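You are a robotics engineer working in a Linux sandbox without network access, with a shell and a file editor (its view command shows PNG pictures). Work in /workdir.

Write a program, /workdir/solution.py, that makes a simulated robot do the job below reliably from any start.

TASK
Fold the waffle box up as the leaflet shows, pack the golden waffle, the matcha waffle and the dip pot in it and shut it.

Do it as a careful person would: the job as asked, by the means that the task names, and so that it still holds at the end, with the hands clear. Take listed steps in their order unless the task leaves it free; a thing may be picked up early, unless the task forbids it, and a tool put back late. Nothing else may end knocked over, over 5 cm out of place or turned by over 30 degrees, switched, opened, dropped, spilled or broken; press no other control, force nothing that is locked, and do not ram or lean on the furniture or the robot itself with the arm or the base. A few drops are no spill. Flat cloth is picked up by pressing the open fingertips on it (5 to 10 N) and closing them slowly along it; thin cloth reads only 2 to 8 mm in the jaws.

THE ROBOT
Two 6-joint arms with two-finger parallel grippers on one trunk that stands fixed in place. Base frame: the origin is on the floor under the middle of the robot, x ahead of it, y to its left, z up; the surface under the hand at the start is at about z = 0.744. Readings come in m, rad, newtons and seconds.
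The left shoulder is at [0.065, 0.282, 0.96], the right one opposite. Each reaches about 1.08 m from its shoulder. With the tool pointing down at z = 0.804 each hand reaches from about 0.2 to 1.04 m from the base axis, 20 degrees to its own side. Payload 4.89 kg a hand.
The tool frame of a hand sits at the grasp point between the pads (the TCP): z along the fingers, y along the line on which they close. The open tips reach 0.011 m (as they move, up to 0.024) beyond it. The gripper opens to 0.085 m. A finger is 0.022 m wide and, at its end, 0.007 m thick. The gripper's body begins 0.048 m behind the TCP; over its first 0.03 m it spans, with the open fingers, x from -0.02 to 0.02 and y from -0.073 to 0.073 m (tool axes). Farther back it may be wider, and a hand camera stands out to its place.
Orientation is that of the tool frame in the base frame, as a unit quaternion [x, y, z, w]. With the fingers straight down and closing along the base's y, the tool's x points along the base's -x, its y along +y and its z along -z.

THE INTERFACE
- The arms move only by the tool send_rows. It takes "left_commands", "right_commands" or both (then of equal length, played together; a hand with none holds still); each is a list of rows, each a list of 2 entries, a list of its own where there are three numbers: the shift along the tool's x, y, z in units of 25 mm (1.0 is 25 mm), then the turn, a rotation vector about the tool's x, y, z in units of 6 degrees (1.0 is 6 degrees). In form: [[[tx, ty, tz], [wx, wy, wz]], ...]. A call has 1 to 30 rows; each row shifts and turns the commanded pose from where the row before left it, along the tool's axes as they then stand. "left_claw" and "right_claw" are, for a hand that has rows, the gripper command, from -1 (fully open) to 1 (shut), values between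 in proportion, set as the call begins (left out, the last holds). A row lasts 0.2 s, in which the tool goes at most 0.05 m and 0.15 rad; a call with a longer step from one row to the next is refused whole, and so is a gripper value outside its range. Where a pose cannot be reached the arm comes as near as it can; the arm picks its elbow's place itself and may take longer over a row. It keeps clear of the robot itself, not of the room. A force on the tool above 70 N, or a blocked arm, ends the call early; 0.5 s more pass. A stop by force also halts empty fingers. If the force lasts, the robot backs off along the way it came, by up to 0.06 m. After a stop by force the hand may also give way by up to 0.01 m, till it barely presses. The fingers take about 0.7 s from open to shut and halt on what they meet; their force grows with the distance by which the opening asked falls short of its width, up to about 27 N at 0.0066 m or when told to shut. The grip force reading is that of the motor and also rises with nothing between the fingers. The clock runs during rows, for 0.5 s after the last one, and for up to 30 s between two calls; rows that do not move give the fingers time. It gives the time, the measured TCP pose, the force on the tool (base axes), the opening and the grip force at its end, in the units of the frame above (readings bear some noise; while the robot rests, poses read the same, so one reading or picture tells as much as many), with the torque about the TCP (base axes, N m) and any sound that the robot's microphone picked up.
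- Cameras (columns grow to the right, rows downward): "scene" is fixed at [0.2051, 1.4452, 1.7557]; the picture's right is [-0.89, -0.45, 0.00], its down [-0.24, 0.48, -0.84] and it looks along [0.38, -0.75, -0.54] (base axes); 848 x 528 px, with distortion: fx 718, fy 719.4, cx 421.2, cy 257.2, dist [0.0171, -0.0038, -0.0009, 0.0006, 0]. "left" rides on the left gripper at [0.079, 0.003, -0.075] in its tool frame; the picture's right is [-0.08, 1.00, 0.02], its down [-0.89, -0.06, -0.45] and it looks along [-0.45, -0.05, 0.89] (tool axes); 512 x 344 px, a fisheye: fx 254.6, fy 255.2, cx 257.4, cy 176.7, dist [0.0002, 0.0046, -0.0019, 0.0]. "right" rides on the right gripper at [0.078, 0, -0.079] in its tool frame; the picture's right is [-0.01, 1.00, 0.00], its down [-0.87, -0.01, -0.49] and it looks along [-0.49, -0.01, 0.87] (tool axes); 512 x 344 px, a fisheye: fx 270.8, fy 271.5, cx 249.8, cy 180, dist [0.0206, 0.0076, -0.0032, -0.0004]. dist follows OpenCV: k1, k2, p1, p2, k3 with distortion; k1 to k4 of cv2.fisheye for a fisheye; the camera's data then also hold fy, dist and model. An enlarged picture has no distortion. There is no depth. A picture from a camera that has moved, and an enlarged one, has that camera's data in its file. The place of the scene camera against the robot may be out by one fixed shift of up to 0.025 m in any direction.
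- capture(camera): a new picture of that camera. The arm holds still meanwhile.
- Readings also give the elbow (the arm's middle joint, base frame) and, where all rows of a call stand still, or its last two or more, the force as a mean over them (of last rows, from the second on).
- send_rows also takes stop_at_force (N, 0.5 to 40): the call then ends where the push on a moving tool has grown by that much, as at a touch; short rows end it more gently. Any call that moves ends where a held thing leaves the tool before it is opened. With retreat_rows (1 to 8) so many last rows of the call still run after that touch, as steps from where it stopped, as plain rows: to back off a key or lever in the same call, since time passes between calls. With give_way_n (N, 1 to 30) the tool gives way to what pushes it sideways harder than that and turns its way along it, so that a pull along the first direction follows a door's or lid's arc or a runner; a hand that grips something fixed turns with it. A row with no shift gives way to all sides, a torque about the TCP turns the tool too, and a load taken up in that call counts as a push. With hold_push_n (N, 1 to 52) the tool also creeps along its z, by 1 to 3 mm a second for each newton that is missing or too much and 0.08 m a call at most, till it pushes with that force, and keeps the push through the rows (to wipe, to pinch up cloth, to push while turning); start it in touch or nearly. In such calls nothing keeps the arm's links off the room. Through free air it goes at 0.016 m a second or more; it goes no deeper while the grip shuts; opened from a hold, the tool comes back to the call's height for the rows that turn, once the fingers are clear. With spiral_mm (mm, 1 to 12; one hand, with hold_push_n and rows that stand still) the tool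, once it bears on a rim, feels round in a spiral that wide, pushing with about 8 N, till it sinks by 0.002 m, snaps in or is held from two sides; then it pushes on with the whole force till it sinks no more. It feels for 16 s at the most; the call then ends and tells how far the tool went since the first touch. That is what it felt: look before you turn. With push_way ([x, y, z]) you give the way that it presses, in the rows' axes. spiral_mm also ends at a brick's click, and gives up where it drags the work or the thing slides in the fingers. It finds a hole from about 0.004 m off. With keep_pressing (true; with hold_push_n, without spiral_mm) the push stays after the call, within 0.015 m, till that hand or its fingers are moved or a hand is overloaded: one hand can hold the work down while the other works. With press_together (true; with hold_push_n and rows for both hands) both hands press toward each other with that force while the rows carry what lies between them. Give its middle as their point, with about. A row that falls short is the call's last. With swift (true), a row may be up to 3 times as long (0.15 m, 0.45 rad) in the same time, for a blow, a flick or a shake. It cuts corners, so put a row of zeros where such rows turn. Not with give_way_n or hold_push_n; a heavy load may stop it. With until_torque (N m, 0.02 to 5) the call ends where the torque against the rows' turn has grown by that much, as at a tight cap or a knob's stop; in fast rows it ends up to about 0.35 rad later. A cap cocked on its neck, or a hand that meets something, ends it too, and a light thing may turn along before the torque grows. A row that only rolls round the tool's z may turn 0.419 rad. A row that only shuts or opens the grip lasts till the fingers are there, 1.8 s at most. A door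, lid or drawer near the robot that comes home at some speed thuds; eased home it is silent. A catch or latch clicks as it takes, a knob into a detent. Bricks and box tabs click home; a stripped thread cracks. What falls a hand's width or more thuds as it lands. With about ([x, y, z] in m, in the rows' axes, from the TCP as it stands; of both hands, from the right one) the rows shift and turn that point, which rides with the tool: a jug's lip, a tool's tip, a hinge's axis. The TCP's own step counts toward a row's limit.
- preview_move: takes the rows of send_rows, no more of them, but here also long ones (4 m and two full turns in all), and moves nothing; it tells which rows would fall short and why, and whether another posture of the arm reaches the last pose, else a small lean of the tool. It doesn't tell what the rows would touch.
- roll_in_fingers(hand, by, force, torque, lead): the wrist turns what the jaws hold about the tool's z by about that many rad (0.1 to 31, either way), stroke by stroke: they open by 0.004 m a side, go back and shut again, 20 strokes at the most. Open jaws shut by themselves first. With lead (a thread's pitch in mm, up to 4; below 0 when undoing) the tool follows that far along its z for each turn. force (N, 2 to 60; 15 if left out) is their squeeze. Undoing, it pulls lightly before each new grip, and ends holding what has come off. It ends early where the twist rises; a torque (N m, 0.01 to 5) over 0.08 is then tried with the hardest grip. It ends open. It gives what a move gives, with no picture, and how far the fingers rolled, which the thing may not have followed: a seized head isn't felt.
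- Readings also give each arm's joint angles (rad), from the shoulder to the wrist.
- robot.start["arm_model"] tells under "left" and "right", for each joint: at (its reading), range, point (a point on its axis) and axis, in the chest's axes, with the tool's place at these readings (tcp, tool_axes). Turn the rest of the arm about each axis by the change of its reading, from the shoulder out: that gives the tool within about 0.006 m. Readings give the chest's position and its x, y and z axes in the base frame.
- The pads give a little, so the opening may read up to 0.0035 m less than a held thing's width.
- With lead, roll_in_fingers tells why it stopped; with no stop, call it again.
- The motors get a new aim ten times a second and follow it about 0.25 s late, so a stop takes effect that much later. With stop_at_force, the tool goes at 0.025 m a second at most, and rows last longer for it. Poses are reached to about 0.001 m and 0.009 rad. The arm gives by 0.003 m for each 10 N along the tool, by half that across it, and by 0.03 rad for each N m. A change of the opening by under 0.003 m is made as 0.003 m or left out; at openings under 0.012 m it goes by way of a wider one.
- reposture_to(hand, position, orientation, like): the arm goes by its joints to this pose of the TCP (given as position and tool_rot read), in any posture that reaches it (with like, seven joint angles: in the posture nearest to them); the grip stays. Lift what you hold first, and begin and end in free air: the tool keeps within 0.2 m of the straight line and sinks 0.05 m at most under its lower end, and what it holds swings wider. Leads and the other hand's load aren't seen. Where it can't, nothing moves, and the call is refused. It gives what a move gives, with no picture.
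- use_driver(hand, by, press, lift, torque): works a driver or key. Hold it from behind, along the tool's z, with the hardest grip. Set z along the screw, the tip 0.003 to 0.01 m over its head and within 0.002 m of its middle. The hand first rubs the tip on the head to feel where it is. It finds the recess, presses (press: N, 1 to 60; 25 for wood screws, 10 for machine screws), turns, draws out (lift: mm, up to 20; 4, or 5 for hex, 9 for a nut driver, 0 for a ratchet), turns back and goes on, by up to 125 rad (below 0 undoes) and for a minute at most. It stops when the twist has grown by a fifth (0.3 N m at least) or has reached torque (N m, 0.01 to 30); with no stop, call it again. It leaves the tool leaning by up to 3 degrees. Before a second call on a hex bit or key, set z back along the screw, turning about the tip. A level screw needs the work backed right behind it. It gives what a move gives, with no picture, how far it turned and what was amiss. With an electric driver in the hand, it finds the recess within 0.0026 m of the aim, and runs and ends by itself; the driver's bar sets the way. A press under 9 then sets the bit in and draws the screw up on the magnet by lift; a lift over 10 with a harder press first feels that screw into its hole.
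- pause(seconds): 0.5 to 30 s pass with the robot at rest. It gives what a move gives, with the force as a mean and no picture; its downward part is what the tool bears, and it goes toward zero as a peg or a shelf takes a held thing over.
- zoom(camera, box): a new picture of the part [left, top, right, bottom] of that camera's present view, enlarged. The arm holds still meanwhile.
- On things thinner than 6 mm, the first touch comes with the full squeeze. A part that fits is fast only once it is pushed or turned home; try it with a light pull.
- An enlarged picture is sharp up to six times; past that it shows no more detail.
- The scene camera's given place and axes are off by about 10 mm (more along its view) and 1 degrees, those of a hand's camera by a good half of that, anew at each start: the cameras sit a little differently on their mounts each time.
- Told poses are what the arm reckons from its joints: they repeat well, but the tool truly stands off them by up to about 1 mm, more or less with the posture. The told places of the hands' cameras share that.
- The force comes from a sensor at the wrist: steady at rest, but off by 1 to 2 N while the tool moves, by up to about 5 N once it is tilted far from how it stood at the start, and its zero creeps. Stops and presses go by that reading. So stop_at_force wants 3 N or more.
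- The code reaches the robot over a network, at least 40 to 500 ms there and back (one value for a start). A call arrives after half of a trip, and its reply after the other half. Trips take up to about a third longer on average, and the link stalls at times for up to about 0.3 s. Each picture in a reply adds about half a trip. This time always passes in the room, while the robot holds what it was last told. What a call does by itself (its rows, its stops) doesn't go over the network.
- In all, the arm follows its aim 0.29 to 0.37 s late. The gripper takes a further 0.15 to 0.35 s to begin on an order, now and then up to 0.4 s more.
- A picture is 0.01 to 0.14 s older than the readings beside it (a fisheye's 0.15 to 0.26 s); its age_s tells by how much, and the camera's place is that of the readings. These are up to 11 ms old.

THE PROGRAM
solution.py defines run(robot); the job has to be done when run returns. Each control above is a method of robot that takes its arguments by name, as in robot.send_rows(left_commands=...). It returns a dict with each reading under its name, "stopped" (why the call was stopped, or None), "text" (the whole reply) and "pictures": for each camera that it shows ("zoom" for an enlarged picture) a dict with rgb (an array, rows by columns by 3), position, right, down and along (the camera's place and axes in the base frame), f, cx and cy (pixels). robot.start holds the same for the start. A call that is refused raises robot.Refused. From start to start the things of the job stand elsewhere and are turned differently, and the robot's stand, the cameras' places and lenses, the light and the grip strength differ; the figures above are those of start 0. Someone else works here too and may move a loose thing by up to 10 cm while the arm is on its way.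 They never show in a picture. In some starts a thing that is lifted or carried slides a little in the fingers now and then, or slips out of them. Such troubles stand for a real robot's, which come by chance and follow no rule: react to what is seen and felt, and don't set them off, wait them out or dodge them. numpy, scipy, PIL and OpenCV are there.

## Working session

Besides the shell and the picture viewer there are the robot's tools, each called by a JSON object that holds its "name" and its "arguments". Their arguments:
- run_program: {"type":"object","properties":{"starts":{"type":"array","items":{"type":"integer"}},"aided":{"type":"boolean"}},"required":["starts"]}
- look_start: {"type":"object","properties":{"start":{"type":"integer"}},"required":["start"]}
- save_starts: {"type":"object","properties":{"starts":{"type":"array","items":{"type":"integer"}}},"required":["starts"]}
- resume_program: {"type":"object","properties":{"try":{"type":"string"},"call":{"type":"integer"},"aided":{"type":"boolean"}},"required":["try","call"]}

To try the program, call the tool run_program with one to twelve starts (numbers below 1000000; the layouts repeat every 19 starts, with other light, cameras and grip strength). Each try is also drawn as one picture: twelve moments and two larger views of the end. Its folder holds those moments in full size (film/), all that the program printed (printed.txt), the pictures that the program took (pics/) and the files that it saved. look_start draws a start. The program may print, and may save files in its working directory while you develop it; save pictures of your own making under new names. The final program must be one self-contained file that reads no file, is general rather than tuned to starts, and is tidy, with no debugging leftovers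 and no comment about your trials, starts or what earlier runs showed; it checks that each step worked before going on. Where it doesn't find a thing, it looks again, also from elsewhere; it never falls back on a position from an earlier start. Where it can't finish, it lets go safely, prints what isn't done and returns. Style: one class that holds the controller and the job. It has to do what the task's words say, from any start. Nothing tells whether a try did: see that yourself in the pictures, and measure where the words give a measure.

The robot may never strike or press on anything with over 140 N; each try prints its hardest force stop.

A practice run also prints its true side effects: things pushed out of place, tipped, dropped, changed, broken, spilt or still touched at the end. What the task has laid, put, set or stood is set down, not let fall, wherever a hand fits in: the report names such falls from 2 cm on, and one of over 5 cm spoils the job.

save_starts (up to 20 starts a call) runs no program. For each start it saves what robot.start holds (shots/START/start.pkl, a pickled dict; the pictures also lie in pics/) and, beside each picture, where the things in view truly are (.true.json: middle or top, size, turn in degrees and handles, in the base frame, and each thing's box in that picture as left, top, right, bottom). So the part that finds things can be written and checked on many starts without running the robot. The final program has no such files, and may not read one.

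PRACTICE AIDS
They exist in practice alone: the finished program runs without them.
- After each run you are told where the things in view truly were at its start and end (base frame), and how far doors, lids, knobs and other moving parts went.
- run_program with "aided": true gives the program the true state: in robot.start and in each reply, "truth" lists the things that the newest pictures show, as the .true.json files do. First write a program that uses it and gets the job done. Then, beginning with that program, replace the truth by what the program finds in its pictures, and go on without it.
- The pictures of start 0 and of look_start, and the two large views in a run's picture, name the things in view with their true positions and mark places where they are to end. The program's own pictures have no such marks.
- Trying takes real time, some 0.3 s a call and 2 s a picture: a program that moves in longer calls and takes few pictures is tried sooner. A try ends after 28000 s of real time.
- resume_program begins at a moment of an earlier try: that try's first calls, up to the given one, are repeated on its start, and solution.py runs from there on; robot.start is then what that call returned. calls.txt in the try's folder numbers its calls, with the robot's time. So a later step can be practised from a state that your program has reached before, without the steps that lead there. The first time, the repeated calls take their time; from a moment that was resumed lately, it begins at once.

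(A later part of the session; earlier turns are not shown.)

```bash
cd /workdir && cat src/a_model.py
```

```text
"""Fold a card waffle box, pack two waffles and a dip pot in it and shut it.

Lengths are in mm, angles in degrees and forces in N. Poses are 4 x 4 matrices. A place is
(x, y, z, yaw). The box frame has its origin on the table under the middle of the box's floor,
with y toward the lid and z up.
"""
from contextlib import suppress
from itertools import product
from types import SimpleNamespace

import cv2
import numpy as np
from numpy.linalg import inv, norm
from scipy.optimize import least_squares
from scipy.spatial.transform import Rotation

X, Y, Z = np.eye(3)
DOWN = np.diag([-1.0, 1.0, -1.0])
HANDS = ('left', 'right')
OTHER = {'left': 'right', 'right': 'left'}
MIRROR = {'left': np.array([1.0, -1.0, 1.0]), 'right': np.ones(3)}
ARM_BASE = np.array([60.0, -420.0, 960.0])  # of the right arm; the left one is its mirror image
TIP = np.array([0.0, 0.0, 24.2])  # middle of the shut fingertips, in the tool frame
OPEN = 85.0
TABLE_GUESS = 744.0
REST_HEIGHT = 1160.0  # a hand at this height is above the leaflet and the counter
LEAFLET_WIDTH, LEAFLET_LENGTH, LEAFLET_SLOPE = 420.0, 304.0, 60.0
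FOODS = ('golden waffle', 'matcha waffle', 'dip pot')
POT_HEIGHT, WAFFLE_HEIGHT = 24.0, 21.0
RIM_HEIGHTS = dict(zip(FOODS, (8.0, 8.0, POT_HEIGHT)))  # where each food is widest
PACKING_SPAN = 80.0  # the lid's wings come down this far to either side of the box's middle
FRONT, BACK = ('front wall', 'wall top', 'inner wall'), ('back wall', 'lid', 'flap')
# Where a finger may hold the box down, and how hard.
ON_FLOOR = SimpleNamespace(spots=np.array([*product((-25, 0, 25), (-35, 0, 35), (3,))]), force=50)
ON_LID = SimpleNamespace(spots=np.array([*product((-25, 0, 25), (175, 200, 220), (3,))]), force=50)
ON_WALL = SimpleNamespace(spots=np.array([*product((-50, 0, 50), (-72.5,), (56.5,))]), force=10)
GRIPS = [*product(range(0, 51, 10), (0, -8, 8), (0, 180))]  # lean, cant and roll of a hand on a food
FLAT_FOCUS, FLAT_MIDDLE = 200, np.array([300, 200])  # pixels, of a hand's view without distortion


def cos(angle):
    return np.cos(np.radians(angle))


def sin(angle):
    return np.sin(np.radians(angle))


def vec(*values):
    return np.array(values, float)


def unit(v):
    return v / norm(v, axis=-1, keepdims=True)


def heading(v):
    return np.degrees(np.arctan2(v[..., 1], v[..., 0]))


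def wrap(angle, period=360):
    return (angle + period / 2) % period - period / 2


def turn(axis, angle):
    return cv2.Rodrigues(axis * (np.radians(angle) / norm(axis)))[0]


def rigid(position, rotation=np.eye(3)):
    pose = np.eye(4)
    pose[:3, :3], pose[:3, 3] = rotation, position
    return pose


def level(place):
    return rigid(place[:3], turn(Z, place[3]))


def apply(pose, points):
    return points @ pose[:3, :3].T + pose[:3, 3]


def tool(point, rotation, spot=TIP):
    """The tool pose that puts this spot of the tool at the point."""
    return rigid(point - rotation @ spot, rotation)


def tip_length(width):
    """How far the fingertips reach beyond the TCP at this opening."""
    return np.sqrt(57.5 ** 2 - (width / 2 - 5.7) ** 2) - 33


def fingertip(point, normal, rotation):
    """The pose in which the shut fingers just touch a face with this normal, over the point."""
    return tool(point + normal * (abs(normal @ rotation[:, :2]) @ (11, 7)), rotation)


def working_spot(way, width):
    """The lowest point of the shut fingers' middle, or of the outer pad when they are open."""
    return np.r_[np.clip(-20 * way.grip[2, :2], -1, 1) * (11, 7), tip_length(width)] + way.grip[0] * width / 2


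def stroke(way, rows, width=0):
    """Tool poses for rows of (distance outside a crease, height, outward tilt of the hand)."""
    return [way.frame @ tool(vec(out, 0, up), turn(Y, tilt) @ way.grip, working_spot(way, width))
            for out, up, tilt in rows]


def chain(*links):
    """(distance outside a crease, height) at the end of links of (length, angle) from it."""
    return sum((length * vec(cos(angle), sin(angle)) for length, angle in links), vec(0, 1.5))


def scooping(lengths, bends):
    """Stroke rows that keep a fingertip under the end of a chain of panels as it bends through these angles."""
    steps = np.cumsum(np.concatenate([np.linspace(a, b, 7) for a, b in zip(bends, bends[1:])]), axis=1)
    return [(*chain(*zip(lengths, angles), (1.5, angles[-1] - 90)), 55) for angles in steps]


def blank_panels():
    """Each panel's parent and its outline on the flat blank; the first edge is its crease.

    The floor and the back wall both take their angles from the table, about the crease between them.
    """
    def both(*half):
        return [(-half[0][0], half[0][1]), *half, *[(-x, y) for x, y in half[:0:-1]]]

    panels = {
        'floor': (None, both((91.5, 76.5), (91.5, -76.5))),
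        'front wall': ('floor', both((92.6, -76.5), (92.6, -129.6))),
        'wall top': ('front wall', both((92.6, -129.6), (92.6, -136.3))),
        'inner wall': ('wall top', both((88.5, -136.3), (85.5, -187.7), (67, -187.7), (65, -190.8),
                                        (36, -190.8), (34, -187.7))),
        'back wall': (None, both((91, 76.5), (91, 129.7))),
        'lid': ('back wall', both((86.8, 129.7), (86.8, 272.6))),
        'flap': ('lid', both((81.3, 272.6), (69.8, 316.5))),
    }
    side = [(91.5, -73.3), (91.5, 73.3), (143.5, 73.3), (143.5, -73.3)]
    ear = [(94.2, 73.3), (142, 73.3), (142, 113.5), (132.2, 133.2), (94.2, 133.2)]
    wing = [(86.8, 265.3), (86.8, 136), (95, 137.5), (104.3, 143.2), (113, 152.8), (122, 166.5),
            (130.8, 184.5), (130.8, 248)]
    for word, sx in (('left', -1), ('right', 1)):
        panels[word + ' side'] = ('floor', side * vec(sx, 1))
        panels[word + ' front ear'] = (word + ' side', ear * vec(sx, -1))
        panels[word + ' back ear'] = (word + ' side', ear * vec(sx, 1))
        panels[word + ' wing'] = ('lid', wing * vec(sx, 1))
    made = {}
    for name, (parent, outline) in panels.items():
        corners = np.c_[outline, np.full(len(outline), 1.5)]
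        out = unit(np.cross(corners[1] - corners[0], Z))
        sense = np.sign((corners.mean(0) - corners[0]) @ out)
        rim, normals = [], []
        for a, b in zip(corners[1:], np.roll(corners, -1, 0)[1:]):
            count = int(norm(b - a) / 4.5)
            rim += [a + (b - a) * (k + 0.5) / count for k in range(count)]
            normals += [-sense * unit(np.cross(b - a, Z))] * count
        mask = cv2.fillPoly(np.zeros((700, 700), np.uint8), [np.int32(corners[:, :2] + 350.5)], 1)
        made[name] = SimpleNamespace(parent=parent, corners=corners, hinge=corners[:2].mean(0),
                                     out=sense * out, axis=sense * np.cross(out, Z), rim=np.array(rim),
                                     normals=np.array(normals), mask=mask > 0)
    return made


PANELS = blank_panels()
HOLDS = [tool(0, turn(Z, bearing) @ turn(Y, tilt) @ turn(Z, roll) @ DOWN, TIP - 11 * cos(roll) * X)
         for bearing, tilt, roll in product(range(0, 360, 30), (20, 30, 40, 50), (0, 180))]


def panel_poses(box, angles):
    """What takes each panel from the flat blank to where it is at these fold angles."""
    poses = {None: box}
    for name, panel in PANELS.items():
        rotation = turn(panel.axis, angles.get(name, 0))
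        poses[name] = poses[panel.parent] @ tool(panel.hinge, rotation, panel.hinge)
    del poses[None]
    return poses


def wrist_axes(position, z):
    """Wrist centre, outward and sideways axes of the arm's plane, and the last link's axis."""
    wrist = position - 242 * z
    v = wrist - ARM_BASE
    pan = heading(v) - np.degrees(np.arcsin(134 / np.maximum(norm(v[:, :2], axis=1), 135)))
    out = np.c_[cos(pan), sin(pan), 0 * pan]
    side = np.cross(Z, out)
    return wrist, out, side, unit(np.cross(z, side))


def stances(hand, poses):
    """Poses as (position, direction of the fingers, roll of the last joint)."""
    x, z, position = (poses[:, :3, k] * MIRROR[hand] for k in (0, 2, 3))
    back = -wrist_axes(position, z)[3]
    roll = np.degrees(np.arctan2((np.cross(back, x) * z).sum(1), (back * x).sum(1)))
    return np.c_[poses[:, :3, 3], poses[:, :3, 2], roll]


def stance_poses(hand, rows):
    z, roll = unit(rows[:, 3:6]) * MIRROR[hand], rows[:, 6:]
    back = -wrist_axes(rows[:, :3] * MIRROR[hand], z)[3]
    x, z = (back * cos(roll) + np.cross(z, back) * sin(roll)) * MIRROR[hand], z * MIRROR[hand]
    poses = np.tile(np.eye(4), (len(rows), 1, 1))
    poses[:, :3] = np.stack([x, np.cross(z, x), z, rows[:, :3]], 2)
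    return poses


def arm_shape(hand, poses, width, load=()):
    """Balls round the arm at each pose (the fingers' first), and what it has to spare in reach."""
    poses = np.reshape(poses, (-1, 4, 4))
    z, position = (poses[:, :3, k] * MIRROR[hand] for k in (2, 3))
    wrist, out, side, link = wrist_axes(position, z)
    knuckle = wrist - 100 * link
    cuff = knuckle - 127 * side
    far, high = ((cuff - ARM_BASE) * out).sum(1), cuff[:, 2] - ARM_BASE[2]
    span = np.hypot(far, high)
    rise = np.arctan2(high, far) + np.arccos(np.clip((26961 + span ** 2) / (850 * span), -1, 1))
    elbow = ARM_BASE + 425 * (np.cos(rise)[:, None] * out + np.sin(rise)[:, None] * Z) + 7 * side
    tip, half = tip_length(width), width / 2
    gripper = [((0, s * (half + 4), tip - 8), (0, s * (half + 12), tip - 36), 12, 3) for s in (-1, 1)]
    gripper += [((0, s * (half + 17), tip - 53), (0, s * (47 + half / 4), tip - 90), 17, 3) for s in (-1, 1)]
    gripper += [((0, -17, -80), (0, 17, -80), 29, 2), ((-40, 0, -112), (-40, 0, -95), 21, 2),
                ((0, 0, -112), (0, 0, -130), 40, 2), ((55, 0, -112), (82, 0, -99), 20, 2), *load]
    arm = [(position - 155 * z, wrist - 28 * z, 42, 5), (wrist + 10 * link, knuckle - 28 * link, 43, 5),
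           (knuckle, cuff - 35 * side, 43, 6), (cuff, elbow, 43, 11), (elbow, elbow + 160 * side, 70, 3),
           (elbow + 131 * side, ARM_BASE + 150 * side, 60, 8)]
    local = np.concatenate([np.linspace(a, b, n) for a, b, _, n in gripper])
    centres = [local @ poses[:, :3, :3].transpose(0, 2, 1) + poses[:, None, :3, 3]]
    centres += [np.linspace(a, b, n, axis=1) * MIRROR[hand] for a, b, _, n in arm]
    radii = np.concatenate([[radius] * n for _, _, radius, n in gripper + arm])
    spare = np.minimum(np.minimum(810 - span, span - 200), 2 * (172 - abs(stances(hand, poses)[:, 6])))
    return SimpleNamespace(centres=np.concatenate(centres, 1), radii=radii, spare=spare)


def arm_gaps(shape, other):
    """The least distance from each pose of one arm to any pose of the other."""
    a, b = shape.centres, other.centres.reshape(-1, 3)
    squares = (a * a).sum(2)[..., None] + (b * b).sum(1) - 2 * a @ b.T
    gaps = np.sqrt(np.maximum(squares, 0)) - np.tile(other.radii, len(other.centres))
    return (gaps.min(2) - shape.radii).min(1)


def block_gaps(points, blocks):
    """The distance of each point from the nearest block, given as (pose, half sizes)."""
    gaps = np.full(points.shape[:-1], 1e3)
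    for pose, half in blocks:
        beyond = abs((points - pose[:3, 3]) @ pose[:3, :3]) - half
        gaps = np.minimum(gaps, norm(np.maximum(beyond, 0), axis=-1) + np.minimum(beyond.max(-1), 0))
    return gaps


def project(lens, eye, points):
    """Pixels of points, for a camera with this lens at the pose eye."""
    x, y, z = np.moveaxis((points - eye[:3, 3]) @ eye[:3, :3], -1, 0)
    k = lens.get('dist')
    if lens.get('model') == 'fisheye':
        radius = np.hypot(x, y) + 1e-9
        theta = np.minimum(np.arctan2(radius, z), 1.4)
        scale = theta * np.polyval([k[3], k[2], k[1], k[0], 1], theta ** 2) / radius
        u, v = x * scale, y * scale
    else:
        u, v = (np.clip(c / np.maximum(z, 1), -1.5, 1.5) for c in (x, y))
        if k is not None:
            r2 = u * u + v * v
            scale = np.polyval([k[4], k[1], k[0], 1], r2)
            u, v = (u * scale + 2 * k[2] * u * v + k[3] * (r2 + 2 * u * u),
                    v * scale + 2 * k[3] * u * v + k[2] * (r2 + 2 * v * v))
    return np.stack([lens['f'] * u + lens['cx'], lens.get('fy', lens['f']) * v + lens['cy']], -1)


def flat_pixels(points):
    """Pixels without distortion of points in a camera's frame."""
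    return FLAT_FOCUS * points[:, :2] / np.maximum(points[:, 2:], 10) + FLAT_MIDDLE


def sample(image, pixels):
    """The image's values between its pixels."""
    grid = np.float32(pixels).reshape(-1, pixels.shape[-2], 2)
    values = cv2.remap(image, grid, None, cv2.INTER_LINEAR, borderMode=cv2.BORDER_REPLICATE)
    return values.reshape(pixels.shape[:-1] + image.shape[2:])


class WaffleBoxJob:
    """The controller and the job. A step that goes wrong raises RuntimeError."""

    def __init__(self, robot):
        self.robot = robot
        self.reply = robot.start
        self.aim = {hand: self.pose(hand) for hand in HANDS}
        self.grip = {hand: self.width(hand) for hand in HANDS}
        self.tare = {hand: np.zeros(3) for hand in HANDS}
        self.lens, self.mount = {}, {}
        self.trim = {camera: np.eye(4) for camera in HANDS + ('scene',)}
        self.place = vec(0, 0, TABLE_GUESS, 0)
        self.angles = dict.fromkeys(PANELS, 0)
        self.corner = None  # the table's front right corner, with x into the table
        self.leaflet = None  # the middle of the leaflet's lower edge, with x to its back
        self.foods = {}  # those on the table, with their places in the base frame
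        self.packed = {}  # those in the box, with their places in its frame
        self.clicks = 0  # how many tabs were heard to go home
        self.carried = None  # the size of the food in the moving hand, and its pose in the tool frame
        self.retries = 0  # how often the present step has gone wrong
        self.holder = None  # the hand that holds the box down, and the spots that it stands among

    @property
    def box(self):
        return level(self.place)

    @property
    def far(self):
        """1 if the box's x axis points away from the robot, with the lid on the left; else -1."""
        return np.sign(self.box[:2, 0] @ self.place[:2])

    @property
    def near(self):
        """Which side of the box is nearer to the robot."""
        return 'left' if self.far > 0 else 'right'
```

```bash
cd /workdir && cat src/b_motion.py
```

```text
    # ------------------------------------------------------------------ moving

    def pose(self, hand):
        rotation = Rotation.from_quat(self.reply[hand + '_tool_rot']).as_matrix()
        return rigid(1000 * np.array(self.reply[hand + '_position']), rotation)

    def width(self, hand):
        return 1000 * self.reply[hand + '_gripper_width']

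    def force(self, hand):
        """The force on the tool since it was last in free air, in the box's axes."""
        return (self.reply[hand + '_ft_force'] - self.tare[hand]) @ self.box[:3, :3]

    def spot(self, hand, spot=TIP):
        """Where a spot of the tool is, in the box frame."""
        return apply(inv(self.box) @ self.pose(hand), spot)

    def move(self, paths, step=40, grip=None, wait=1, **options):
        """Take the hands together through their lists of poses. Returns why they stopped, if so."""
        self.grip.update(grip or {})
        tracks = {hand: [self.aim[hand]] for hand in paths}
        for goals in zip(*paths.values()):
            legs = [inv(track[-1]) @ goal for track, goal in zip(tracks.values(), goals)]
            legs = [(leg[:3, 3], Rotation.from_matrix(leg[:3, :3]).as_rotvec()) for leg in legs]
            count = 1 + int(max(max(norm(shift) / step, norm(spin) / 0.14) for shift, spin in legs))
            for track, (shift, spin) in zip(tracks.values(), legs):
                track += [track[-1] @ rigid(shift * t, Rotation.from_rotvec(spin * t).as_matrix())
                          for t in np.arange(1, count + 1) / count]
        for track in tracks.values():
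            track += track[-1:] * wait
        for first in range(0, len(track) - 1, 30):
            call = dict(options)
            for hand in tracks:
                part = tracks[hand][first:first + 31]
                rows = [inv(a) @ b for a, b in zip(part, part[1:])]
                call[hand + '_commands'] = [
                    [np.round(row[:3, 3] / 25, 7).tolist(),
                     np.round(Rotation.from_matrix(row[:3, :3]).as_rotvec(degrees=True) / 6, 7).tolist()]
                    for row in rows]
                if first == 0 and hand in (grip or {}):
                    call[hand + '_claw'] = float(np.clip(1 - 2 * grip[hand] / OPEN, -1, 1))
            try:
                self.reply = self.robot.send_rows(**call)
            except self.robot.Refused as refusal:
                return str(refusal)
            self.clicks += self.reply['text'].partition('heard:')[2].partition('\n')[0].count('click')
            self.heard_log()  #dbg
            stopped = self.reply['stopped'] or ('out of reach' if 'short by' in self.reply['text'] else None)
            for hand in tracks:
                self.aim[hand] = self.pose(hand) if stopped else tracks[hand][first:first + 31][-1]
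            if stopped:
                self.keep_holding(paths)
                if 'left the tool' not in stopped:
                    return stopped
                done = first + np.argmin([norm(pose - self.aim[hand]) for pose in track[first:first + 31]])
                return self.move({hand: track[done:] for hand, track in tracks.items()}, step, grip, 0, **options)
        return None

    def keep_holding(self, moving):
        """A stop also ends the push of the hand that holds the box down; take that up again."""
        if self.holder and self.holder.hand not in moving:
            hand = self.holder.hand
            if self.force(hand)[2] < self.holder.hold.force / 2:
                goal, self.aim[hand] = self.aim[hand], self.pose(hand)
                self.move({hand: [goal]}, step=4)

    def run_path(self, hand, path, width=None, **options):
        """Take one hand through poses in the box frame."""
        grip = None if width is None else {hand: width}
        stopped = self.move({hand: [self.box @ pose for pose in path]}, grip=grip, **options)
        if stopped:
            raise RuntimeError(f'the {hand} arm stopped: {stopped}')

    def nudge(self, hand, shift, **options):
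        self.run_path(hand, [rigid(shift) @ inv(self.box) @ self.aim[hand]], **options)

    def set_grip(self, hand, width):
        self.move({hand: [self.aim[hand]]}, grip={hand: width}, wait=2 if abs(width - self.grip[hand]) < 30 else 4)

    def pause(self, seconds):
        self.reply = self.robot.pause(seconds=seconds)

    def leaflet_sheet(self):
        """The pose of the leaflet's middle, with x up the sheet and z out of its face."""
        return level(self.leaflet) @ rigid(0, turn(Y, -LEAFLET_SLOPE)) @ rigid(X * LEAFLET_LENGTH / 2)

    def room_blocks(self):
        """Table, leaflet, counter and its shelf; until these are found, all as low as the leaflet."""
        if self.leaflet is None:
            return [(rigid((1300, 0, self.place[2])), vec(1000, 3000, LEAFLET_LENGTH * sin(LEAFLET_SLOPE)))]
        return [(rigid((0, 0, self.place[2] - 500)), vec(3000, 3000, 500)),
                (self.leaflet_sheet(), vec(LEAFLET_LENGTH, LEAFLET_WIDTH, 0) / 2 + 6),
                (level(self.corner) @ rigid((0, -500, 0)), vec(3000, 500, 370)),
                (level(self.corner) @ rigid((0, -500, 350)), vec(3000, 612, 28))]

    def card_blocks(self, **changes):
        poses = panel_poses(self.box, {**self.angles, **changes})
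        return [(poses[name] @ rigid((panel.corners.min(0) + panel.corners.max(0)) / 2),
                 np.ptp(panel.corners, axis=0) / 2 + 1.5 * Z) for name, panel in PANELS.items()]

    def food_blocks(self):
        return [(frame @ level(food.place) @ rigid(Z * food.size[2] / 2), food.size / 2)
                for frame, foods in ((np.eye(4), self.foods), (self.box, self.packed)) for food in foods.values()]

    def shape(self, hand):
        return arm_shape(hand, self.pose(hand), self.width(hand))

    @staticmethod
    def clearance(shape, blocks, other=None, skip=0):
        """Room to spare at each pose of an arm, not counting its first balls (skip)."""
        gaps = (block_gaps(shape.centres[:, skip:], blocks) - shape.radii[skip:]).min(1)
        if other is not None:
            gaps = np.minimum(gaps, 0.6 * arm_gaps(shape, other))
        return np.minimum(gaps, shape.spare)

    def route(self, hand, goal, width):
        """Poses on a free way to the goal, with any food kept level, and the most by which they lack clearance."""
        start, end, rest = stances(hand, np.array([self.aim[hand], goal, self.rest_pose(hand)]))
        blocks = self.room_blocks() + self.card_blocks() + self.food_blocks()
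        other = self.shape(OTHER[hand])
        random = np.random.default_rng(0)

        def raised(stance, height):
            return np.r_[stance[:2], max(stance[2], self.place[2] + height), stance[3:]]

        def ways():
            for height in (0, 120, 180, 250, 320):
                yield start, raised(start, height), raised(end, height), end
                for aside, share in product((0, 50, 100, 150) if self.carried else (), (0.75, 0.5, 0.25)):
                    via = start + share * (end - start) + np.r_[turn(Z, self.corner[3]) @ X * aside, 0, 0, 0, 0]
                    yield start, raised(via, height), raised(end, height), end
            for _ in range(120):
                via = random.dirichlet((1, 1, 1)) @ np.array([start, end, rest])
                via += random.normal(size=7) * (60, 60, 40, 0.25, 0.25, 0, 30)
                heights = random.uniform(60, 280, 3)
                yield start, raised(start, heights[0]), raised(via, heights[1]), raised(end, heights[2]), end

        best = None
        for way in ways():
            rows = [start]
            for a, b in zip(way, way[1:]):
                steps = norm(b[:3] - a[:3]) / 38, norm(b[3:6] - a[3:6]) / 0.12, abs(b[6] - a[6]) / 7
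                if max(steps) > 0:
                    rows += [*np.linspace(a, b, int(max(steps)) + 2)[1:], b]
            poses, load = stance_poses(hand, np.array(rows)), []
            if self.carried:
                held, half = self.carried.pose, np.ptp(self.carried.size[:2]) / 2
                load = [(*apply(held, vec((-half, 0, 12), (half, 0, 12))), 30, 3)]
                poses[:, :3, :3] = [turn(Z, yaw) @ held[:3, :3].T for yaw in heading((poses @ held)[:, :3, 0])]
            gaps = self.clearance(arm_shape(hand, poses, width, load), blocks, other)
            count = np.arange(len(gaps))
            wanted = np.minimum(15, np.minimum(gaps[0] + 2 * count, gaps[-1] + 2 * count[::-1]))
            lack = (wanted - gaps).max()
            if best is None or lack < best[1]:
                best = poses, lack
            if lack < 2:
                break
        return best

    def travel(self, hand, goal, width=None):
        """Go through free air to a pose in the base frame."""
        width = self.grip[hand] if width is None else width
        if width < self.grip[hand]:
            self.set_grip(hand, width)
        poses, lack = self.route(hand, goal, width)
        self.note('travel', hand, len(poses), 'lack %.1f' % lack) if lack > 2 else 0  #dbg
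        if lack > 11:
            raise RuntimeError(f'the {hand} arm has no free way')
        stopped = self.move({hand: poses}, grip={hand: width}, wait=2)
        if stopped:
            raise RuntimeError(f'the {hand} arm stopped: {stopped}')
        miss = self.pose(hand) - goal
        if norm(miss[:3, 3]) > 1.5 or norm(miss[:3, :3]) > 0.018:
            self.note('resync', hand, miss[:3, 3], '%.3f' % norm(miss[:3, :3]))  #dbg
            self.aim[hand] = self.pose(hand)
            self.move({hand: [goal]}, wait=2)
        self.tare[hand] = np.array(self.reply[hand + '_ft_force'])

    def rest_pose(self, hand):
        """A pose near the arm's base, swung as far from the box as the room allows."""
        base = ARM_BASE * MIRROR[hand]
        poses = []
        for swing in range(50 if hand == 'left' or self.corner is not None else 0, -30, -10):
            rotation = turn(Z, heading(self.place[:3] - base) - swing * MIRROR[hand][1])
            poses.append(rigid(base + rotation @ vec(420, 0, REST_HEIGHT - base[2]), rotation @ DOWN))
        gaps = self.clearance(arm_shape(hand, poses, OPEN), self.room_blocks())
        return poses[np.argmax(np.minimum(gaps, 60))]

    def park(self, hand):
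        goal = self.rest_pose(hand)
        if norm(self.aim[hand][:3, 3] - goal[:3, 3]) > 30:
            self.travel(hand, goal)
```

```bash
cd /workdir && cat src/c_vision.py
```

```text
    # ------------------------------------------------------------------ seeing

    def view(self, camera, picture=None):
        """A picture with its camera's data and the arms' shapes."""
        picture = picture or self.robot.capture(camera=camera)['pictures'][camera]
        axes = np.column_stack([picture['right'], picture['down'], picture['along']])
        told = rigid(1000 * np.array(picture['position']), Rotation.from_matrix(axes).as_matrix())
        if camera in HANDS:
            self.lens[camera], self.mount[camera] = picture, inv(self.pose(camera)) @ told
        view = SimpleNamespace(camera=camera, lens=picture, told=told, eye=told @ self.trim[camera],
                               rgb=np.float32(picture['rgb']), arms=[self.shape(hand) for hand in HANDS])
        self.keep(view)  #dbg
        return view

    @staticmethod
    def in_sight(view, points):
        """Which points lie in the picture and not behind an arm."""
        height, width = view.lens['rgb'].shape[:2]
        pixels = project(view.lens, view.eye, points)
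        rays = points - view.eye[:3, 3]
        depth = norm(rays, axis=-1)
        rays = rays / depth[..., None]
        seen = (pixels > 4).all(-1) & (pixels < (width - 5, height - 5)).all(-1)
        seen &= rays @ view.eye[:3, 2] > cos(57)
        for arm in view.arms:
            for centre, radius in zip(arm.centres[0] - view.eye[:3, 3], arm.radii + 4):
                if norm(centre) > radius + 25:
                    along = rays @ centre
                    seen &= (along < np.sqrt(centre @ centre - radius ** 2)) | (along > depth + radius)
        return seen

    @staticmethod
    def card_depth(view, poses, points):
        """Where the ray to each point first meets card, as a multiple of the point's distance."""
        depth = np.full(points.shape[:-1], np.inf)
        for name, pose in poses.items():
            origin, rays = apply(inv(pose), view.eye[:3, 3]), (points - view.eye[:3, 3]) @ pose[:3, :3]
            t = (1.5 - origin[2]) / (rays[..., 2] + 1e-9)
            cells = np.clip(origin[:2] + rays[..., :2] * t[..., None] + 350.5, 0, 699).astype(int)
            met = PANELS[name].mask[cells[..., 1], cells[..., 0]] & (t > 0)
            depth = np.where(met, np.minimum(depth, t), depth)
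        return depth

    def look(self, hand, points, distance, unlike=()):
        """Take a picture from where the hand sees these points best, and unlike earlier views."""
        middle = (points.min(0) + points.max(0)) / 2
        eyes, slants = [], []
        for slant, bearing, roll in product((0, 15, 30, 45), range(0, 360, 30), range(0, 360, 30)):
            if slant or not bearing:
                facing = turn(turn(Z, bearing) @ Y, slant) @ turn(Z, roll) @ DOWN
                eyes.append(rigid(middle - facing[:, 2] * distance / cos(slant), facing @ turn(X, -10)))
                slants.append(slant)
        poses = np.array(eyes) @ inv(self.mount[hand])
        shape, other = arm_shape(hand, poses, OPEN), self.shape(OTHER[hand])
        gaps = self.clearance(shape, self.room_blocks() + self.card_blocks(), other)
        *rows, now, rest = stances(hand, np.r_[poses, [self.aim[hand], self.rest_pose(hand)]])
        for share in (0.12, 0.25, 0.4):
            on_the_way = stance_poses(hand, np.array(rows) + share * (rest - rows))
            gaps = np.minimum(gaps, arm_gaps(arm_shape(hand, on_the_way, OPEN), other))
        scores = {}
        for k in np.flatnonzero((gaps > 20) & (poses[:, 2, 2] < -0.55)):
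            own = SimpleNamespace(centres=shape.centres[k:k + 1, :12], radii=shape.radii[:12])
            seen = self.in_sight(SimpleNamespace(lens=self.lens[hand], eye=eyes[k], arms=[own, other]), points)
            novelty = min([1] + [norm(eyes[k][:3, :3] - view.eye[:3, :3]) / 3
                                 + norm(eyes[k][:3, 3] - view.eye[:3, 3]) / 700 for view in unlike])
            ease = min(gaps[k], 60) / 400 - abs(rows[k][6] - now[6]) / 3000
            scores[k] = seen.mean() + 0.8 * novelty - (slants[k] / 80) ** 2 + ease
        if not scores:
            raise RuntimeError(f'the {hand} hand has nowhere to look from')
        self.travel(hand, poses[max(scores, key=scores.get)], OPEN)
        return self.view(hand)

    def table_grid(self, cell=4):
        x, y = np.meshgrid(np.arange(250, 1450, cell), np.arange(-950, 1000, cell))
        return np.dstack([x, y, np.full(x.shape, self.place[2])])

    def slopes(self, view, grid, channel, blur, faint=8):
        """The gradient of one colour over the table's plane, with strong edges levelled."""
        image = cv2.GaussianBlur(sample(view.rgb, project(view.lens, view.eye, grid))[..., channel], (0, 0), blur)
        slope = np.dstack(np.gradient(image)[::-1])
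        seen = cv2.resize(np.float32(self.in_sight(view, grid[::3, ::3])), image.shape[::-1])
        return np.float32(slope / (norm(slope, axis=2, keepdims=True) + faint) * seen[..., None])

    @staticmethod
    def match_outline(slope, points, normals, yaw, cell=4):
        """How well a bright shape with this outline and yaw fits at each cell of the grid."""
        rotation = turn(Z, yaw)[:2, :2]
        cells = np.round(points[:, :2] @ rotation.T / cell).astype(int)
        reach = abs(cells).max()
        kernel = np.zeros((2 * reach + 1, 2 * reach + 1, 2), np.float32)
        np.add.at(kernel, (cells[:, 1] + reach, cells[:, 0] + reach), -normals[:, :2] @ rotation.T)
        return sum(cv2.filter2D(slope[..., k], -1, kernel[..., k], borderType=cv2.BORDER_CONSTANT)
                   for k in (0, 1)) / len(points)

    def spot_blank(self, views):
        """The flat blank's rough place in the view that shows it best, or None."""
        grid = self.table_grid()
        points, normals = (np.concatenate([getattr(p, key) for p in PANELS.values()]) for key in ('rim', 'normals'))
        above = SimpleNamespace(eye=rigid(1e4 * Z))
        outer = np.isinf(self.card_depth(above, panel_poses(np.eye(4), {}), points + 5 * normals))
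        best = 0.35, None
        for view in views:
            slope = self.slopes(view, grid, 0, 1.5)
            for yaw in range(0, 360, 3):
                fit = self.match_outline(slope, points[outer], normals[outer], yaw)
                if fit.max() > best[0]:
                    best = fit.max(), np.r_[grid.reshape(-1, 3)[fit.argmax()], yaw]
        self.note('spot_blank', best)  #dbg
        return best[1]

    def card_edges(self, view, reach):
        """Look for edges within reach (pixels) of the card's outline.

        Returns how many of its points are in sight, and a function that tells by how much
        given poses of the panels miss the edges found.
        """
        poses = panel_poses(self.box, self.angles)
        rims = [panel.rim + 1.5 * Z * np.sign(apply(inv(poses[name]), view.eye[:3, 3])[2])
                for name, panel in PANELS.items()]

        def outline(poses, shifts=[0] * len(rims)):
            return np.concatenate([apply(pose, rim + shift) for pose, rim, shift in zip(poses.values(), rims, shifts)])

        points = outline(poses)
        outward = outline(poses, [panel.normals for panel in PANELS.values()]) - points
        along = outline(poses, [np.cross(panel.normals, Z) for panel in PANELS.values()]) - points
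        pixels = project(view.lens, view.eye, points)
        normals = unit(project(view.lens, view.eye, points + along) - pixels)[:, ::-1] * (1, -1)
        spread = ((project(view.lens, view.eye, points + outward) - pixels) * normals).sum(1)
        normals *= np.sign(spread)[:, None]
        usable = (abs(spread) > 0.15) & self.in_sight(view, points)
        for beyond in (3, 7):
            usable &= np.isinf(self.card_depth(view, poses, points + beyond * outward))
        offsets = np.arange(-reach - 2, reach + 3)
        profile = sample(view.rgb, pixels[:, None] + normals[:, None] * offsets[:, None])[..., 0]
        drop = profile[:, :-2] - profile[:, 2:]
        peak = 1 + (drop[:, 1:-1] * (1 - 0.4 * abs(offsets[2:-2]) / reach)).argmax(1)
        before, at, after = (drop[np.arange(len(peak)), peak + k] for k in (-1, 0, 1))
        found = usable & (at > 22) & (at >= before) & (at >= after)
        shift = offsets[1 + peak] + 0.5 * (after - before) / np.maximum(2 * at - before - after, 1e-3)
        pixels = pixels + normals * shift[:, None]
        return usable.sum(), lambda poses: ((project(view.lens, view.eye, outline(poses)[found]) - pixels[found])
                                            * normals[found]).sum(1)

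    def fit_box(self, views, names=(), reaches=(6, 3, 2), calibrate=False):
        """Fit the box's place and these fold angles to its outline; if asked, its height and the cameras too.

        Returns the share of the outline that lies where it should.
        """
        free = [0, 1, 2, 3] if calibrate else [0, 1, 3]
        cameras = HANDS if calibrate else ()
        expected = vec(*(self.angles[name] for name in names))

        def misses(values):
            self.place[free], bends, trims = np.split(values, [len(free), len(free) + len(names)])
            self.angles.update(zip(names, expected + bends))
            for camera, trim in zip(cameras, trims.reshape(-1, 6)):
                self.trim[camera] = rigid(trim[:3], Rotation.from_rotvec(trim[3:] / 500).as_matrix())
            for view in views:
                view.eye = view.told @ self.trim[view.camera]
            poses = panel_poses(self.box, self.angles)
            return np.concatenate([trims / 8, bends / 8] + [edge(poses) for edge in edges])

        values = np.r_[self.place[free], np.zeros(len(names) + 6 * len(cameras))]
        for reach in reaches:
            counts, edges = zip(*(self.card_edges(view, reach) for view in views))
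            if len(misses(values)) < len(values) + 25:
                return 0
            values = least_squares(misses, values, loss='cauchy', f_scale=reach / 4, max_nfev=25).x
        share = (abs(misses(values)[len(values) - len(free):]) < 1.3).sum() / sum(counts)
        self.note('fit_box share %.2f n %d' % (share, sum(counts)), self.place, self.box_error(), self.angle_error(names))  #dbg
        return share

    def card_cues(self, view):
        """The view without distortion: where it is card-coloured (up to 1) or not (-1), and dark cut edges."""
        rays = np.dstack([*np.meshgrid(*(np.arange(-half, half) for half in FLAT_MIDDLE)),
                          np.full(2 * FLAT_MIDDLE[::-1], FLAT_FOCUS)]) @ view.eye[:3, :3].T
        points = view.eye[:3, 3] + rays * (view.eye[2, 3] - self.place[2]) / np.maximum(-rays[..., 2:], 20)
        seen = cv2.resize(np.float32(self.in_sight(view, points[2::4, 2::4])), points.shape[1::-1]) > 0.9
        red, _, blue = np.moveaxis(np.log(sample(view.rgb, project(view.lens, view.eye, points)) + 8), 2, 0)
        warmth = cv2.GaussianBlur(red - blue, (0, 0), 0.8)
        warmth -= np.percentile(warmth[seen], 20)
        card = np.clip(np.minimum(warmth - 0.27, 0.85 - warmth) / 0.08, -1, 1)
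        dark = cv2.morphologyEx(red, cv2.MORPH_BLACKHAT, np.ones((7, 7)))
        return card * seen, np.clip(cv2.GaussianBlur(dark, (0, 0), 1.5) * 8 - 0.6, 0, 1) * seen

    def match_box(self, views, names):
        """Search for the place and the angles of these folds at which the box covers what looks like card."""
        cues = [(inv(view.eye), *self.card_cues(view)) for view in views]
        expected = np.r_[self.place, [self.angles[name] for name in names]]

        def likeness(values):
            poses = panel_poses(level(values[:4]), {**self.angles, **dict(zip(names, values[4:]))})
            total = -2 * np.minimum(abs(values - expected), 20).sum()
            total += 30 * min(0, min(apply(poses[name], PANELS[name].corners)[:, 2].min() for name in PANELS) - values[2])
            for inward, card, dark in cues:
                covered = np.zeros(card.shape, np.uint8)
                for name, panel in PANELS.items():
                    pose = inward @ poses[name]
                    cv2.fillPoly(covered, [np.int32(16 * flat_pixels(apply(pose, panel.corners)))], 1, shift=4)
                    if name in names:
                        rim = apply(pose, panel.rim)
                        facing = np.maximum(-(unit(rim) @ pose[:3, :3] * panel.normals).sum(1), 0)
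                        total += 20 * facing @ sample(dark, flat_pixels(rim))
                total += cv2.mean(card, covered)[0] * cv2.countNonZero(covered)
            return total

        units = np.eye(len(expected))
        shifts, bends = [units[0], units[1], units[3] / 4], dict(zip(names, units[4:]))
        pairs = [bends[PANELS[name].parent] - share * bends[name]
                 for name in names if PANELS[name].parent in names for share in (1, 1.5)]
        values, best = expected, likeness(expected)
        for size, moves in ((40, shifts), (16, shifts), (None, bends.values()),
                            *((size, [*shifts, *bends.values(), *pairs]) for size in (8, 4, 2))):
            for _ in range(4 if size else 1):
                before = best
                for move in moves:
                    for trial in values + np.outer((-size, size) if size else np.arange(-15, 120, 7) - values @ move, move):
                        score = likeness(trial)
                        if score > best:
                            values, best = trial, score
                if best == before:
                    break
        self.place = values[:4].copy()
        self.angles.update(zip(names, values[4:]))

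    def card_points(self, names=PANELS):
        poses = panel_poses(self.box, self.angles)
        return np.concatenate([apply(poses[name], PANELS[name].corners) for name in names])

    def inspect(self, hand, *names):
        """See where the box is and how it is folded, at these creases and those that stand free."""
        points = self.card_points([*PANELS, *names * 4])
        for group in (('floor',), ('front wall', 'inner wall'), ('back wall', 'lid')):
            names += group * bool(4 < self.angles[group[0]] < 80)
        names, views, expected = [name for name in PANELS if name in names], [], dict(self.angles)
        for distance in (250, 280, 430, 250):
            views = views[-1:] + [self.look(hand, points, distance, views)]
            self.angles.update(expected)
            self.match_box(views, names)
            if self.fit_box(views, names) < 0.5:
                points = self.card_points()
            elif len(views) > 1 or all(abs(self.angles[name] - expected[name]) < 13 for name in names):
                return
        raise RuntimeError("the box can't be made out")

    def check(self, hand, name, least, *names):
        """Make sure by sight that a panel is folded at least so far."""
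        self.inspect(hand, name, *names)
        self.note('CHECK', name, self.true_angles())  #dbg
        if self.angles[name] < least:
            raise RuntimeError(f'the {name} is not folded')

    def find_table(self, views):
        """The corner where the table's front edge meets the counter on the right."""
        grid = self.table_grid()
        above = SimpleNamespace(eye=rigid(self.place[:3] + 1e4 * Z))
        card = np.isfinite(self.card_depth(above, panel_poses(self.box, self.angles), grid))
        bare = cv2.dilate(np.uint8(card), np.ones((11, 11))) == 0
        slopes = np.array([self.slopes(view, grid, 0, 1.2, 2) * bare[..., None] for view in views])
        cells = grid[..., :2] - self.place[:2]

        def strongest(across, near, far, start, end, signed):
            along = across[::-1] * (-1, 1)
            offsets, lengths = cells @ across, cells @ along
            inside = (offsets > near) & (offsets < far) & (lengths > start) & (lengths < end)
            steps = slopes[:, inside] @ across
            votes = ((steps if signed else abs(steps)) - abs(slopes[:, inside] @ along)).sum(0)
            sums = np.convolve(np.bincount(np.int32(offsets[inside] - near), votes), np.hanning(21), 'same')
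            return sums.max(), near + sums.argmax()

        (_, front), yaw = max((strongest(vec(cos(yaw), sin(yaw)), -380, -30, -650, 550, False), yaw)
                              for yaw in np.arange(-45, 80, 0.5))
        _, end = strongest(vec(sin(yaw), -cos(yaw)), 300, 1100, front, front + 400, True)
        self.corner = np.r_[self.place[:3] + turn(Z, yaw) @ vec(front, -end, 0), yaw]

    def find_leaflet(self, views):
        """Fit the leaning white sheet to the views, beginning with its lower edge on the table."""
        grid = self.table_grid()
        slope = sum(self.slopes(view, grid, 2, 1.5) for view in views)
        across = np.outer(np.linspace(-0.48, 0.48, 40) * LEAFLET_WIDTH, Y)
        up = turn(Y, -LEAFLET_SLOPE) @ X
        rising = np.outer(np.linspace(0.03, 0.97, 20) * LEAFLET_LENGTH, up)
        border = np.concatenate([across, rising + Y * LEAFLET_WIDTH / 2, rising - Y * LEAFLET_WIDTH / 2])
        outward = np.repeat([-up, Y, -Y], (40, 20, 20), 0)

        def best_of(places):
            poses = np.array([level(place) for place in places])
            inner, outer = ((border + gap * outward) @ poses[:, :3, :3].transpose(0, 2, 1) + poses[:, None, :3, 3]
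                            for gap in (-5, 5))
            total = 0
            for view in views:
                white, beside = (sample(view.rgb, project(view.lens, view.eye, points))[..., 2]
                                 for points in (inner, outer))
                total += (np.clip(white - beside, -20, 110) * self.in_sight(view, inner)).sum(1)
            return places[np.argmax(total)]

        behind = apply(inv(level(self.corner)), grid)[..., 0] > 250
        behind &= norm(grid - apply(self.box, 60 * Y), axis=2) > 175
        places = []
        for yaw in self.corner[3] + np.arange(-60, 61, 3):
            fit = self.match_outline(slope, across, np.tile(-X, (40, 1)), yaw) * behind
            middle = grid.reshape(-1, 3)[fit.argmax()]
            places += [np.r_[middle + turn(Z, yaw) @ Y * shift, yaw] for shift in range(-160, 161, 8)]
        place = best_of(places)
        for size in (6, 3, 1.5):
            place = best_of([place + size * vec(x, y, 0, yaw / 4) for x, y, yaw in product(range(-2, 3), repeat=3)])
        self.leaflet = place

    def table_top(self, cell, height=0):
        """A grid of points this high over the table, from its corner on."""
        x, y = np.meshgrid(np.arange(0, 700, cell), np.arange(0, 1200, cell))
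        return apply(level(np.r_[self.corner[:2], self.place[2] + height, self.corner[3]]), np.dstack([x, y, 0 * x]))

    def before_leaflet(self, view, points):
        """Which points are neither hidden by the leaflet nor seen against it."""
        eye, rays = apply(inv(self.leaflet_sheet()), view.eye[:3, 3]), apply(inv(self.leaflet_sheet()), points)
        crossing = eye + (rays - eye) * eye[2] / (eye[2] - rays[..., 2:])
        return (rays[..., 2] > 30) | (abs(crossing) > vec(LEAFLET_LENGTH, LEAFLET_WIDTH, 1) / 2 + 4).any(-1)

    def coloured_like(self, view, name, points):
        """Which points have this food's colour, judged against the grey of the table."""
        table = self.table_top(8)
        bare = self.in_sight(view, table) & self.before_leaflet(view, table)
        bare &= np.isinf(self.card_depth(view, panel_poses(self.box, self.angles), table))
        if bare.sum() < 50:
            return np.zeros(points.shape[:-1], bool)
        colours, greys = (np.log(sample(view.rgb, project(view.lens, view.eye, p)) + 4) for p in (points, table))
        red, green, blue = np.moveaxis(colours - np.median(greys[bare], 0), -1, 0)
        return {'golden waffle': (green - blue > 0.48) & (red - green > 0.08) & (red > -0.5),
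                'matcha waffle': (green - blue > 0.35) & (red - green < 0.0) & (green > -0.7),
                'dip pot': (blue > 0.5) & (red - blue < 0.25)}[name]

    def spot_food(self, view, name, lift=0):
        """A food's place and size from its colour and shape, if it is seen lying this high above the table."""
        pot, cell = name == 'dip pot', 1.25
        grid = self.table_top(cell, lift + RIM_HEIGHTS[name])
        rough, unhindered = grid[::6, ::6], SimpleNamespace(lens=view.lens, eye=view.eye, arms=[])
        in_frame = np.uint8(self.in_sight(unhindered, rough) & self.before_leaflet(view, rough))
        mask = self.coloured_like(view, name, grid) * cv2.resize(in_frame, grid.shape[1::-1])
        found = {}
        for contour in cv2.findContours(cv2.medianBlur(mask, 3), cv2.RETR_EXTERNAL, cv2.CHAIN_APPROX_NONE)[0]:
            middle, sides, yaw = cv2.minAreaRect(contour)
            length, width = cell * (max(sides) + 0.3), cell * (min(sides) + 0.3)
            filled = cv2.contourArea(cv2.convexHull(contour)) * cell ** 2 / (length * width)
            if pot:
                likely = 36 < width < 60 and length < 1.12 * width and 0.68 < filled < 0.86
                length = width = (length + width) / 2
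            else:
                likely = 86 < length < 125 and 1.7 < length / width < 2.45 and filled > 0.8
            if likely:
                place = np.r_[apply(level(self.corner), cell * vec(*middle, 0))[:2], self.place[2] + lift,
                              self.corner[3] + yaw + 90 * (sides[1] > sides[0])]
                size = vec(length, width, POT_HEIGHT if pot else WAFFLE_HEIGHT)
                found[filled] = SimpleNamespace(name=name, place=place, size=size)
        self.mask = mask  #dbg
        return found[max(found)] if found else None

    def food_shift(self, hand, food, pose):
        """How far from this pose the hand's camera sees a food; None if it is nowhere near."""
        spots = vec(*product(np.linspace(-0.46, 0.46, 7), np.linspace(-0.44, 0.44, 7), (0,)))
        if food.name == 'dip pot':
            spots /= np.maximum(norm(spots, axis=1, keepdims=True) / 0.44, 1)
        spots = apply(pose, spots * food.size + RIM_HEIGHTS[food.name] * Z)
        shifts = vec(*product(range(-20, 21), range(-20, 21), (0,)))
        shares = self.coloured_like(self.view(hand), food.name, spots + shifts[:, None]).mean(1)
        best = np.argmax(shares - norm(shifts, axis=1) / 250)
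        self.note('food_shift', shifts[best], '%.2f' % shares[best], self.food_error(food.name, pose))  #dbg
        return shifts[best] if shares[best] > 0.6 else None

    def see_foods(self, view):
        """Note where the view shows foods on the table, and tell which."""
        seen = {name: self.spot_food(view, name) for name in FOODS if name not in self.packed}
        self.foods.update({name: food for name, food in seen.items() if food})
        return [name for name, food in seen.items() if food]

    def look_at_table(self, middle, distance, unlike=()):
        hand = min(HANDS, key=lambda hand: norm(middle - ARM_BASE * MIRROR[hand]))
        self.park(OTHER[hand])
        return self.look(hand, middle + distance * vec(*product((-0.3, 0, 0.3), (-0.3, 0, 0.3), (0,))), distance, unlike)

    def find_food(self, name):
        """Look at a food from close by; where it isn't to be seen, search the table for it."""
        views = []
        for along in (None, 250, 500, 750, 1000, 300):
            if along:
                self.see_foods(self.look_at_table(apply(level(self.corner), vec(230, along, 0)), 400))
            if name in self.foods:
                views.append(self.look_at_table(self.foods.pop(name).place[:3], 230, views))
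                if name in self.see_foods(views[-1]):
                    self.note('found', self.foods[name].size, self.food_error(name, level(self.foods[name].place)))  #dbg
                    return self.foods[name]
        raise RuntimeError(f"the {name} can't be found")

    def survey(self):
        """Find the blank, the table and the leaflet, and true up the hand cameras on the blank."""
        views = [self.view(hand) for hand in HANDS]
        place = self.spot_blank(views)
        self.move({hand: [rigid(Z * max(0, REST_HEIGHT - aim[2, 3])) @ aim] for hand, aim in self.aim.items()})
        if place is None:
            place = self.spot_blank([self.view('scene')])
        for y in (300, 0, 600):
            if place is None:
                place = self.spot_blank([self.look('left', vec((780, y, TABLE_GUESS)), 430)])
        if place is None:
            raise RuntimeError('the blank is not in sight')
        self.place = place
        for distance, hand in ((420, 'left'), (420, 'right'), (250, 'right'), (250, 'left')):
            self.park(OTHER[hand])
            own = []
            for _ in range(3):
                own.append(self.look(hand, self.card_points(), distance, own))
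            views += own
            self.fit_box(views, reaches=(12, 8, 5, 3, 2), calibrate=True)
            if distance > 400:
                views.append(self.view(OTHER[hand]))
                self.find_table(views)
                self.find_leaflet(views)
                self.note('room', self.corner, self.leaflet)  #dbg
        for view in views[::-1]:
            self.see_foods(view)
        self.note('foods', *[self.food_error(name, level(food.place)) for name, food in self.foods.items()])  #dbg
        for name in FOODS:
            if name not in self.foods:
                self.find_food(name)
```

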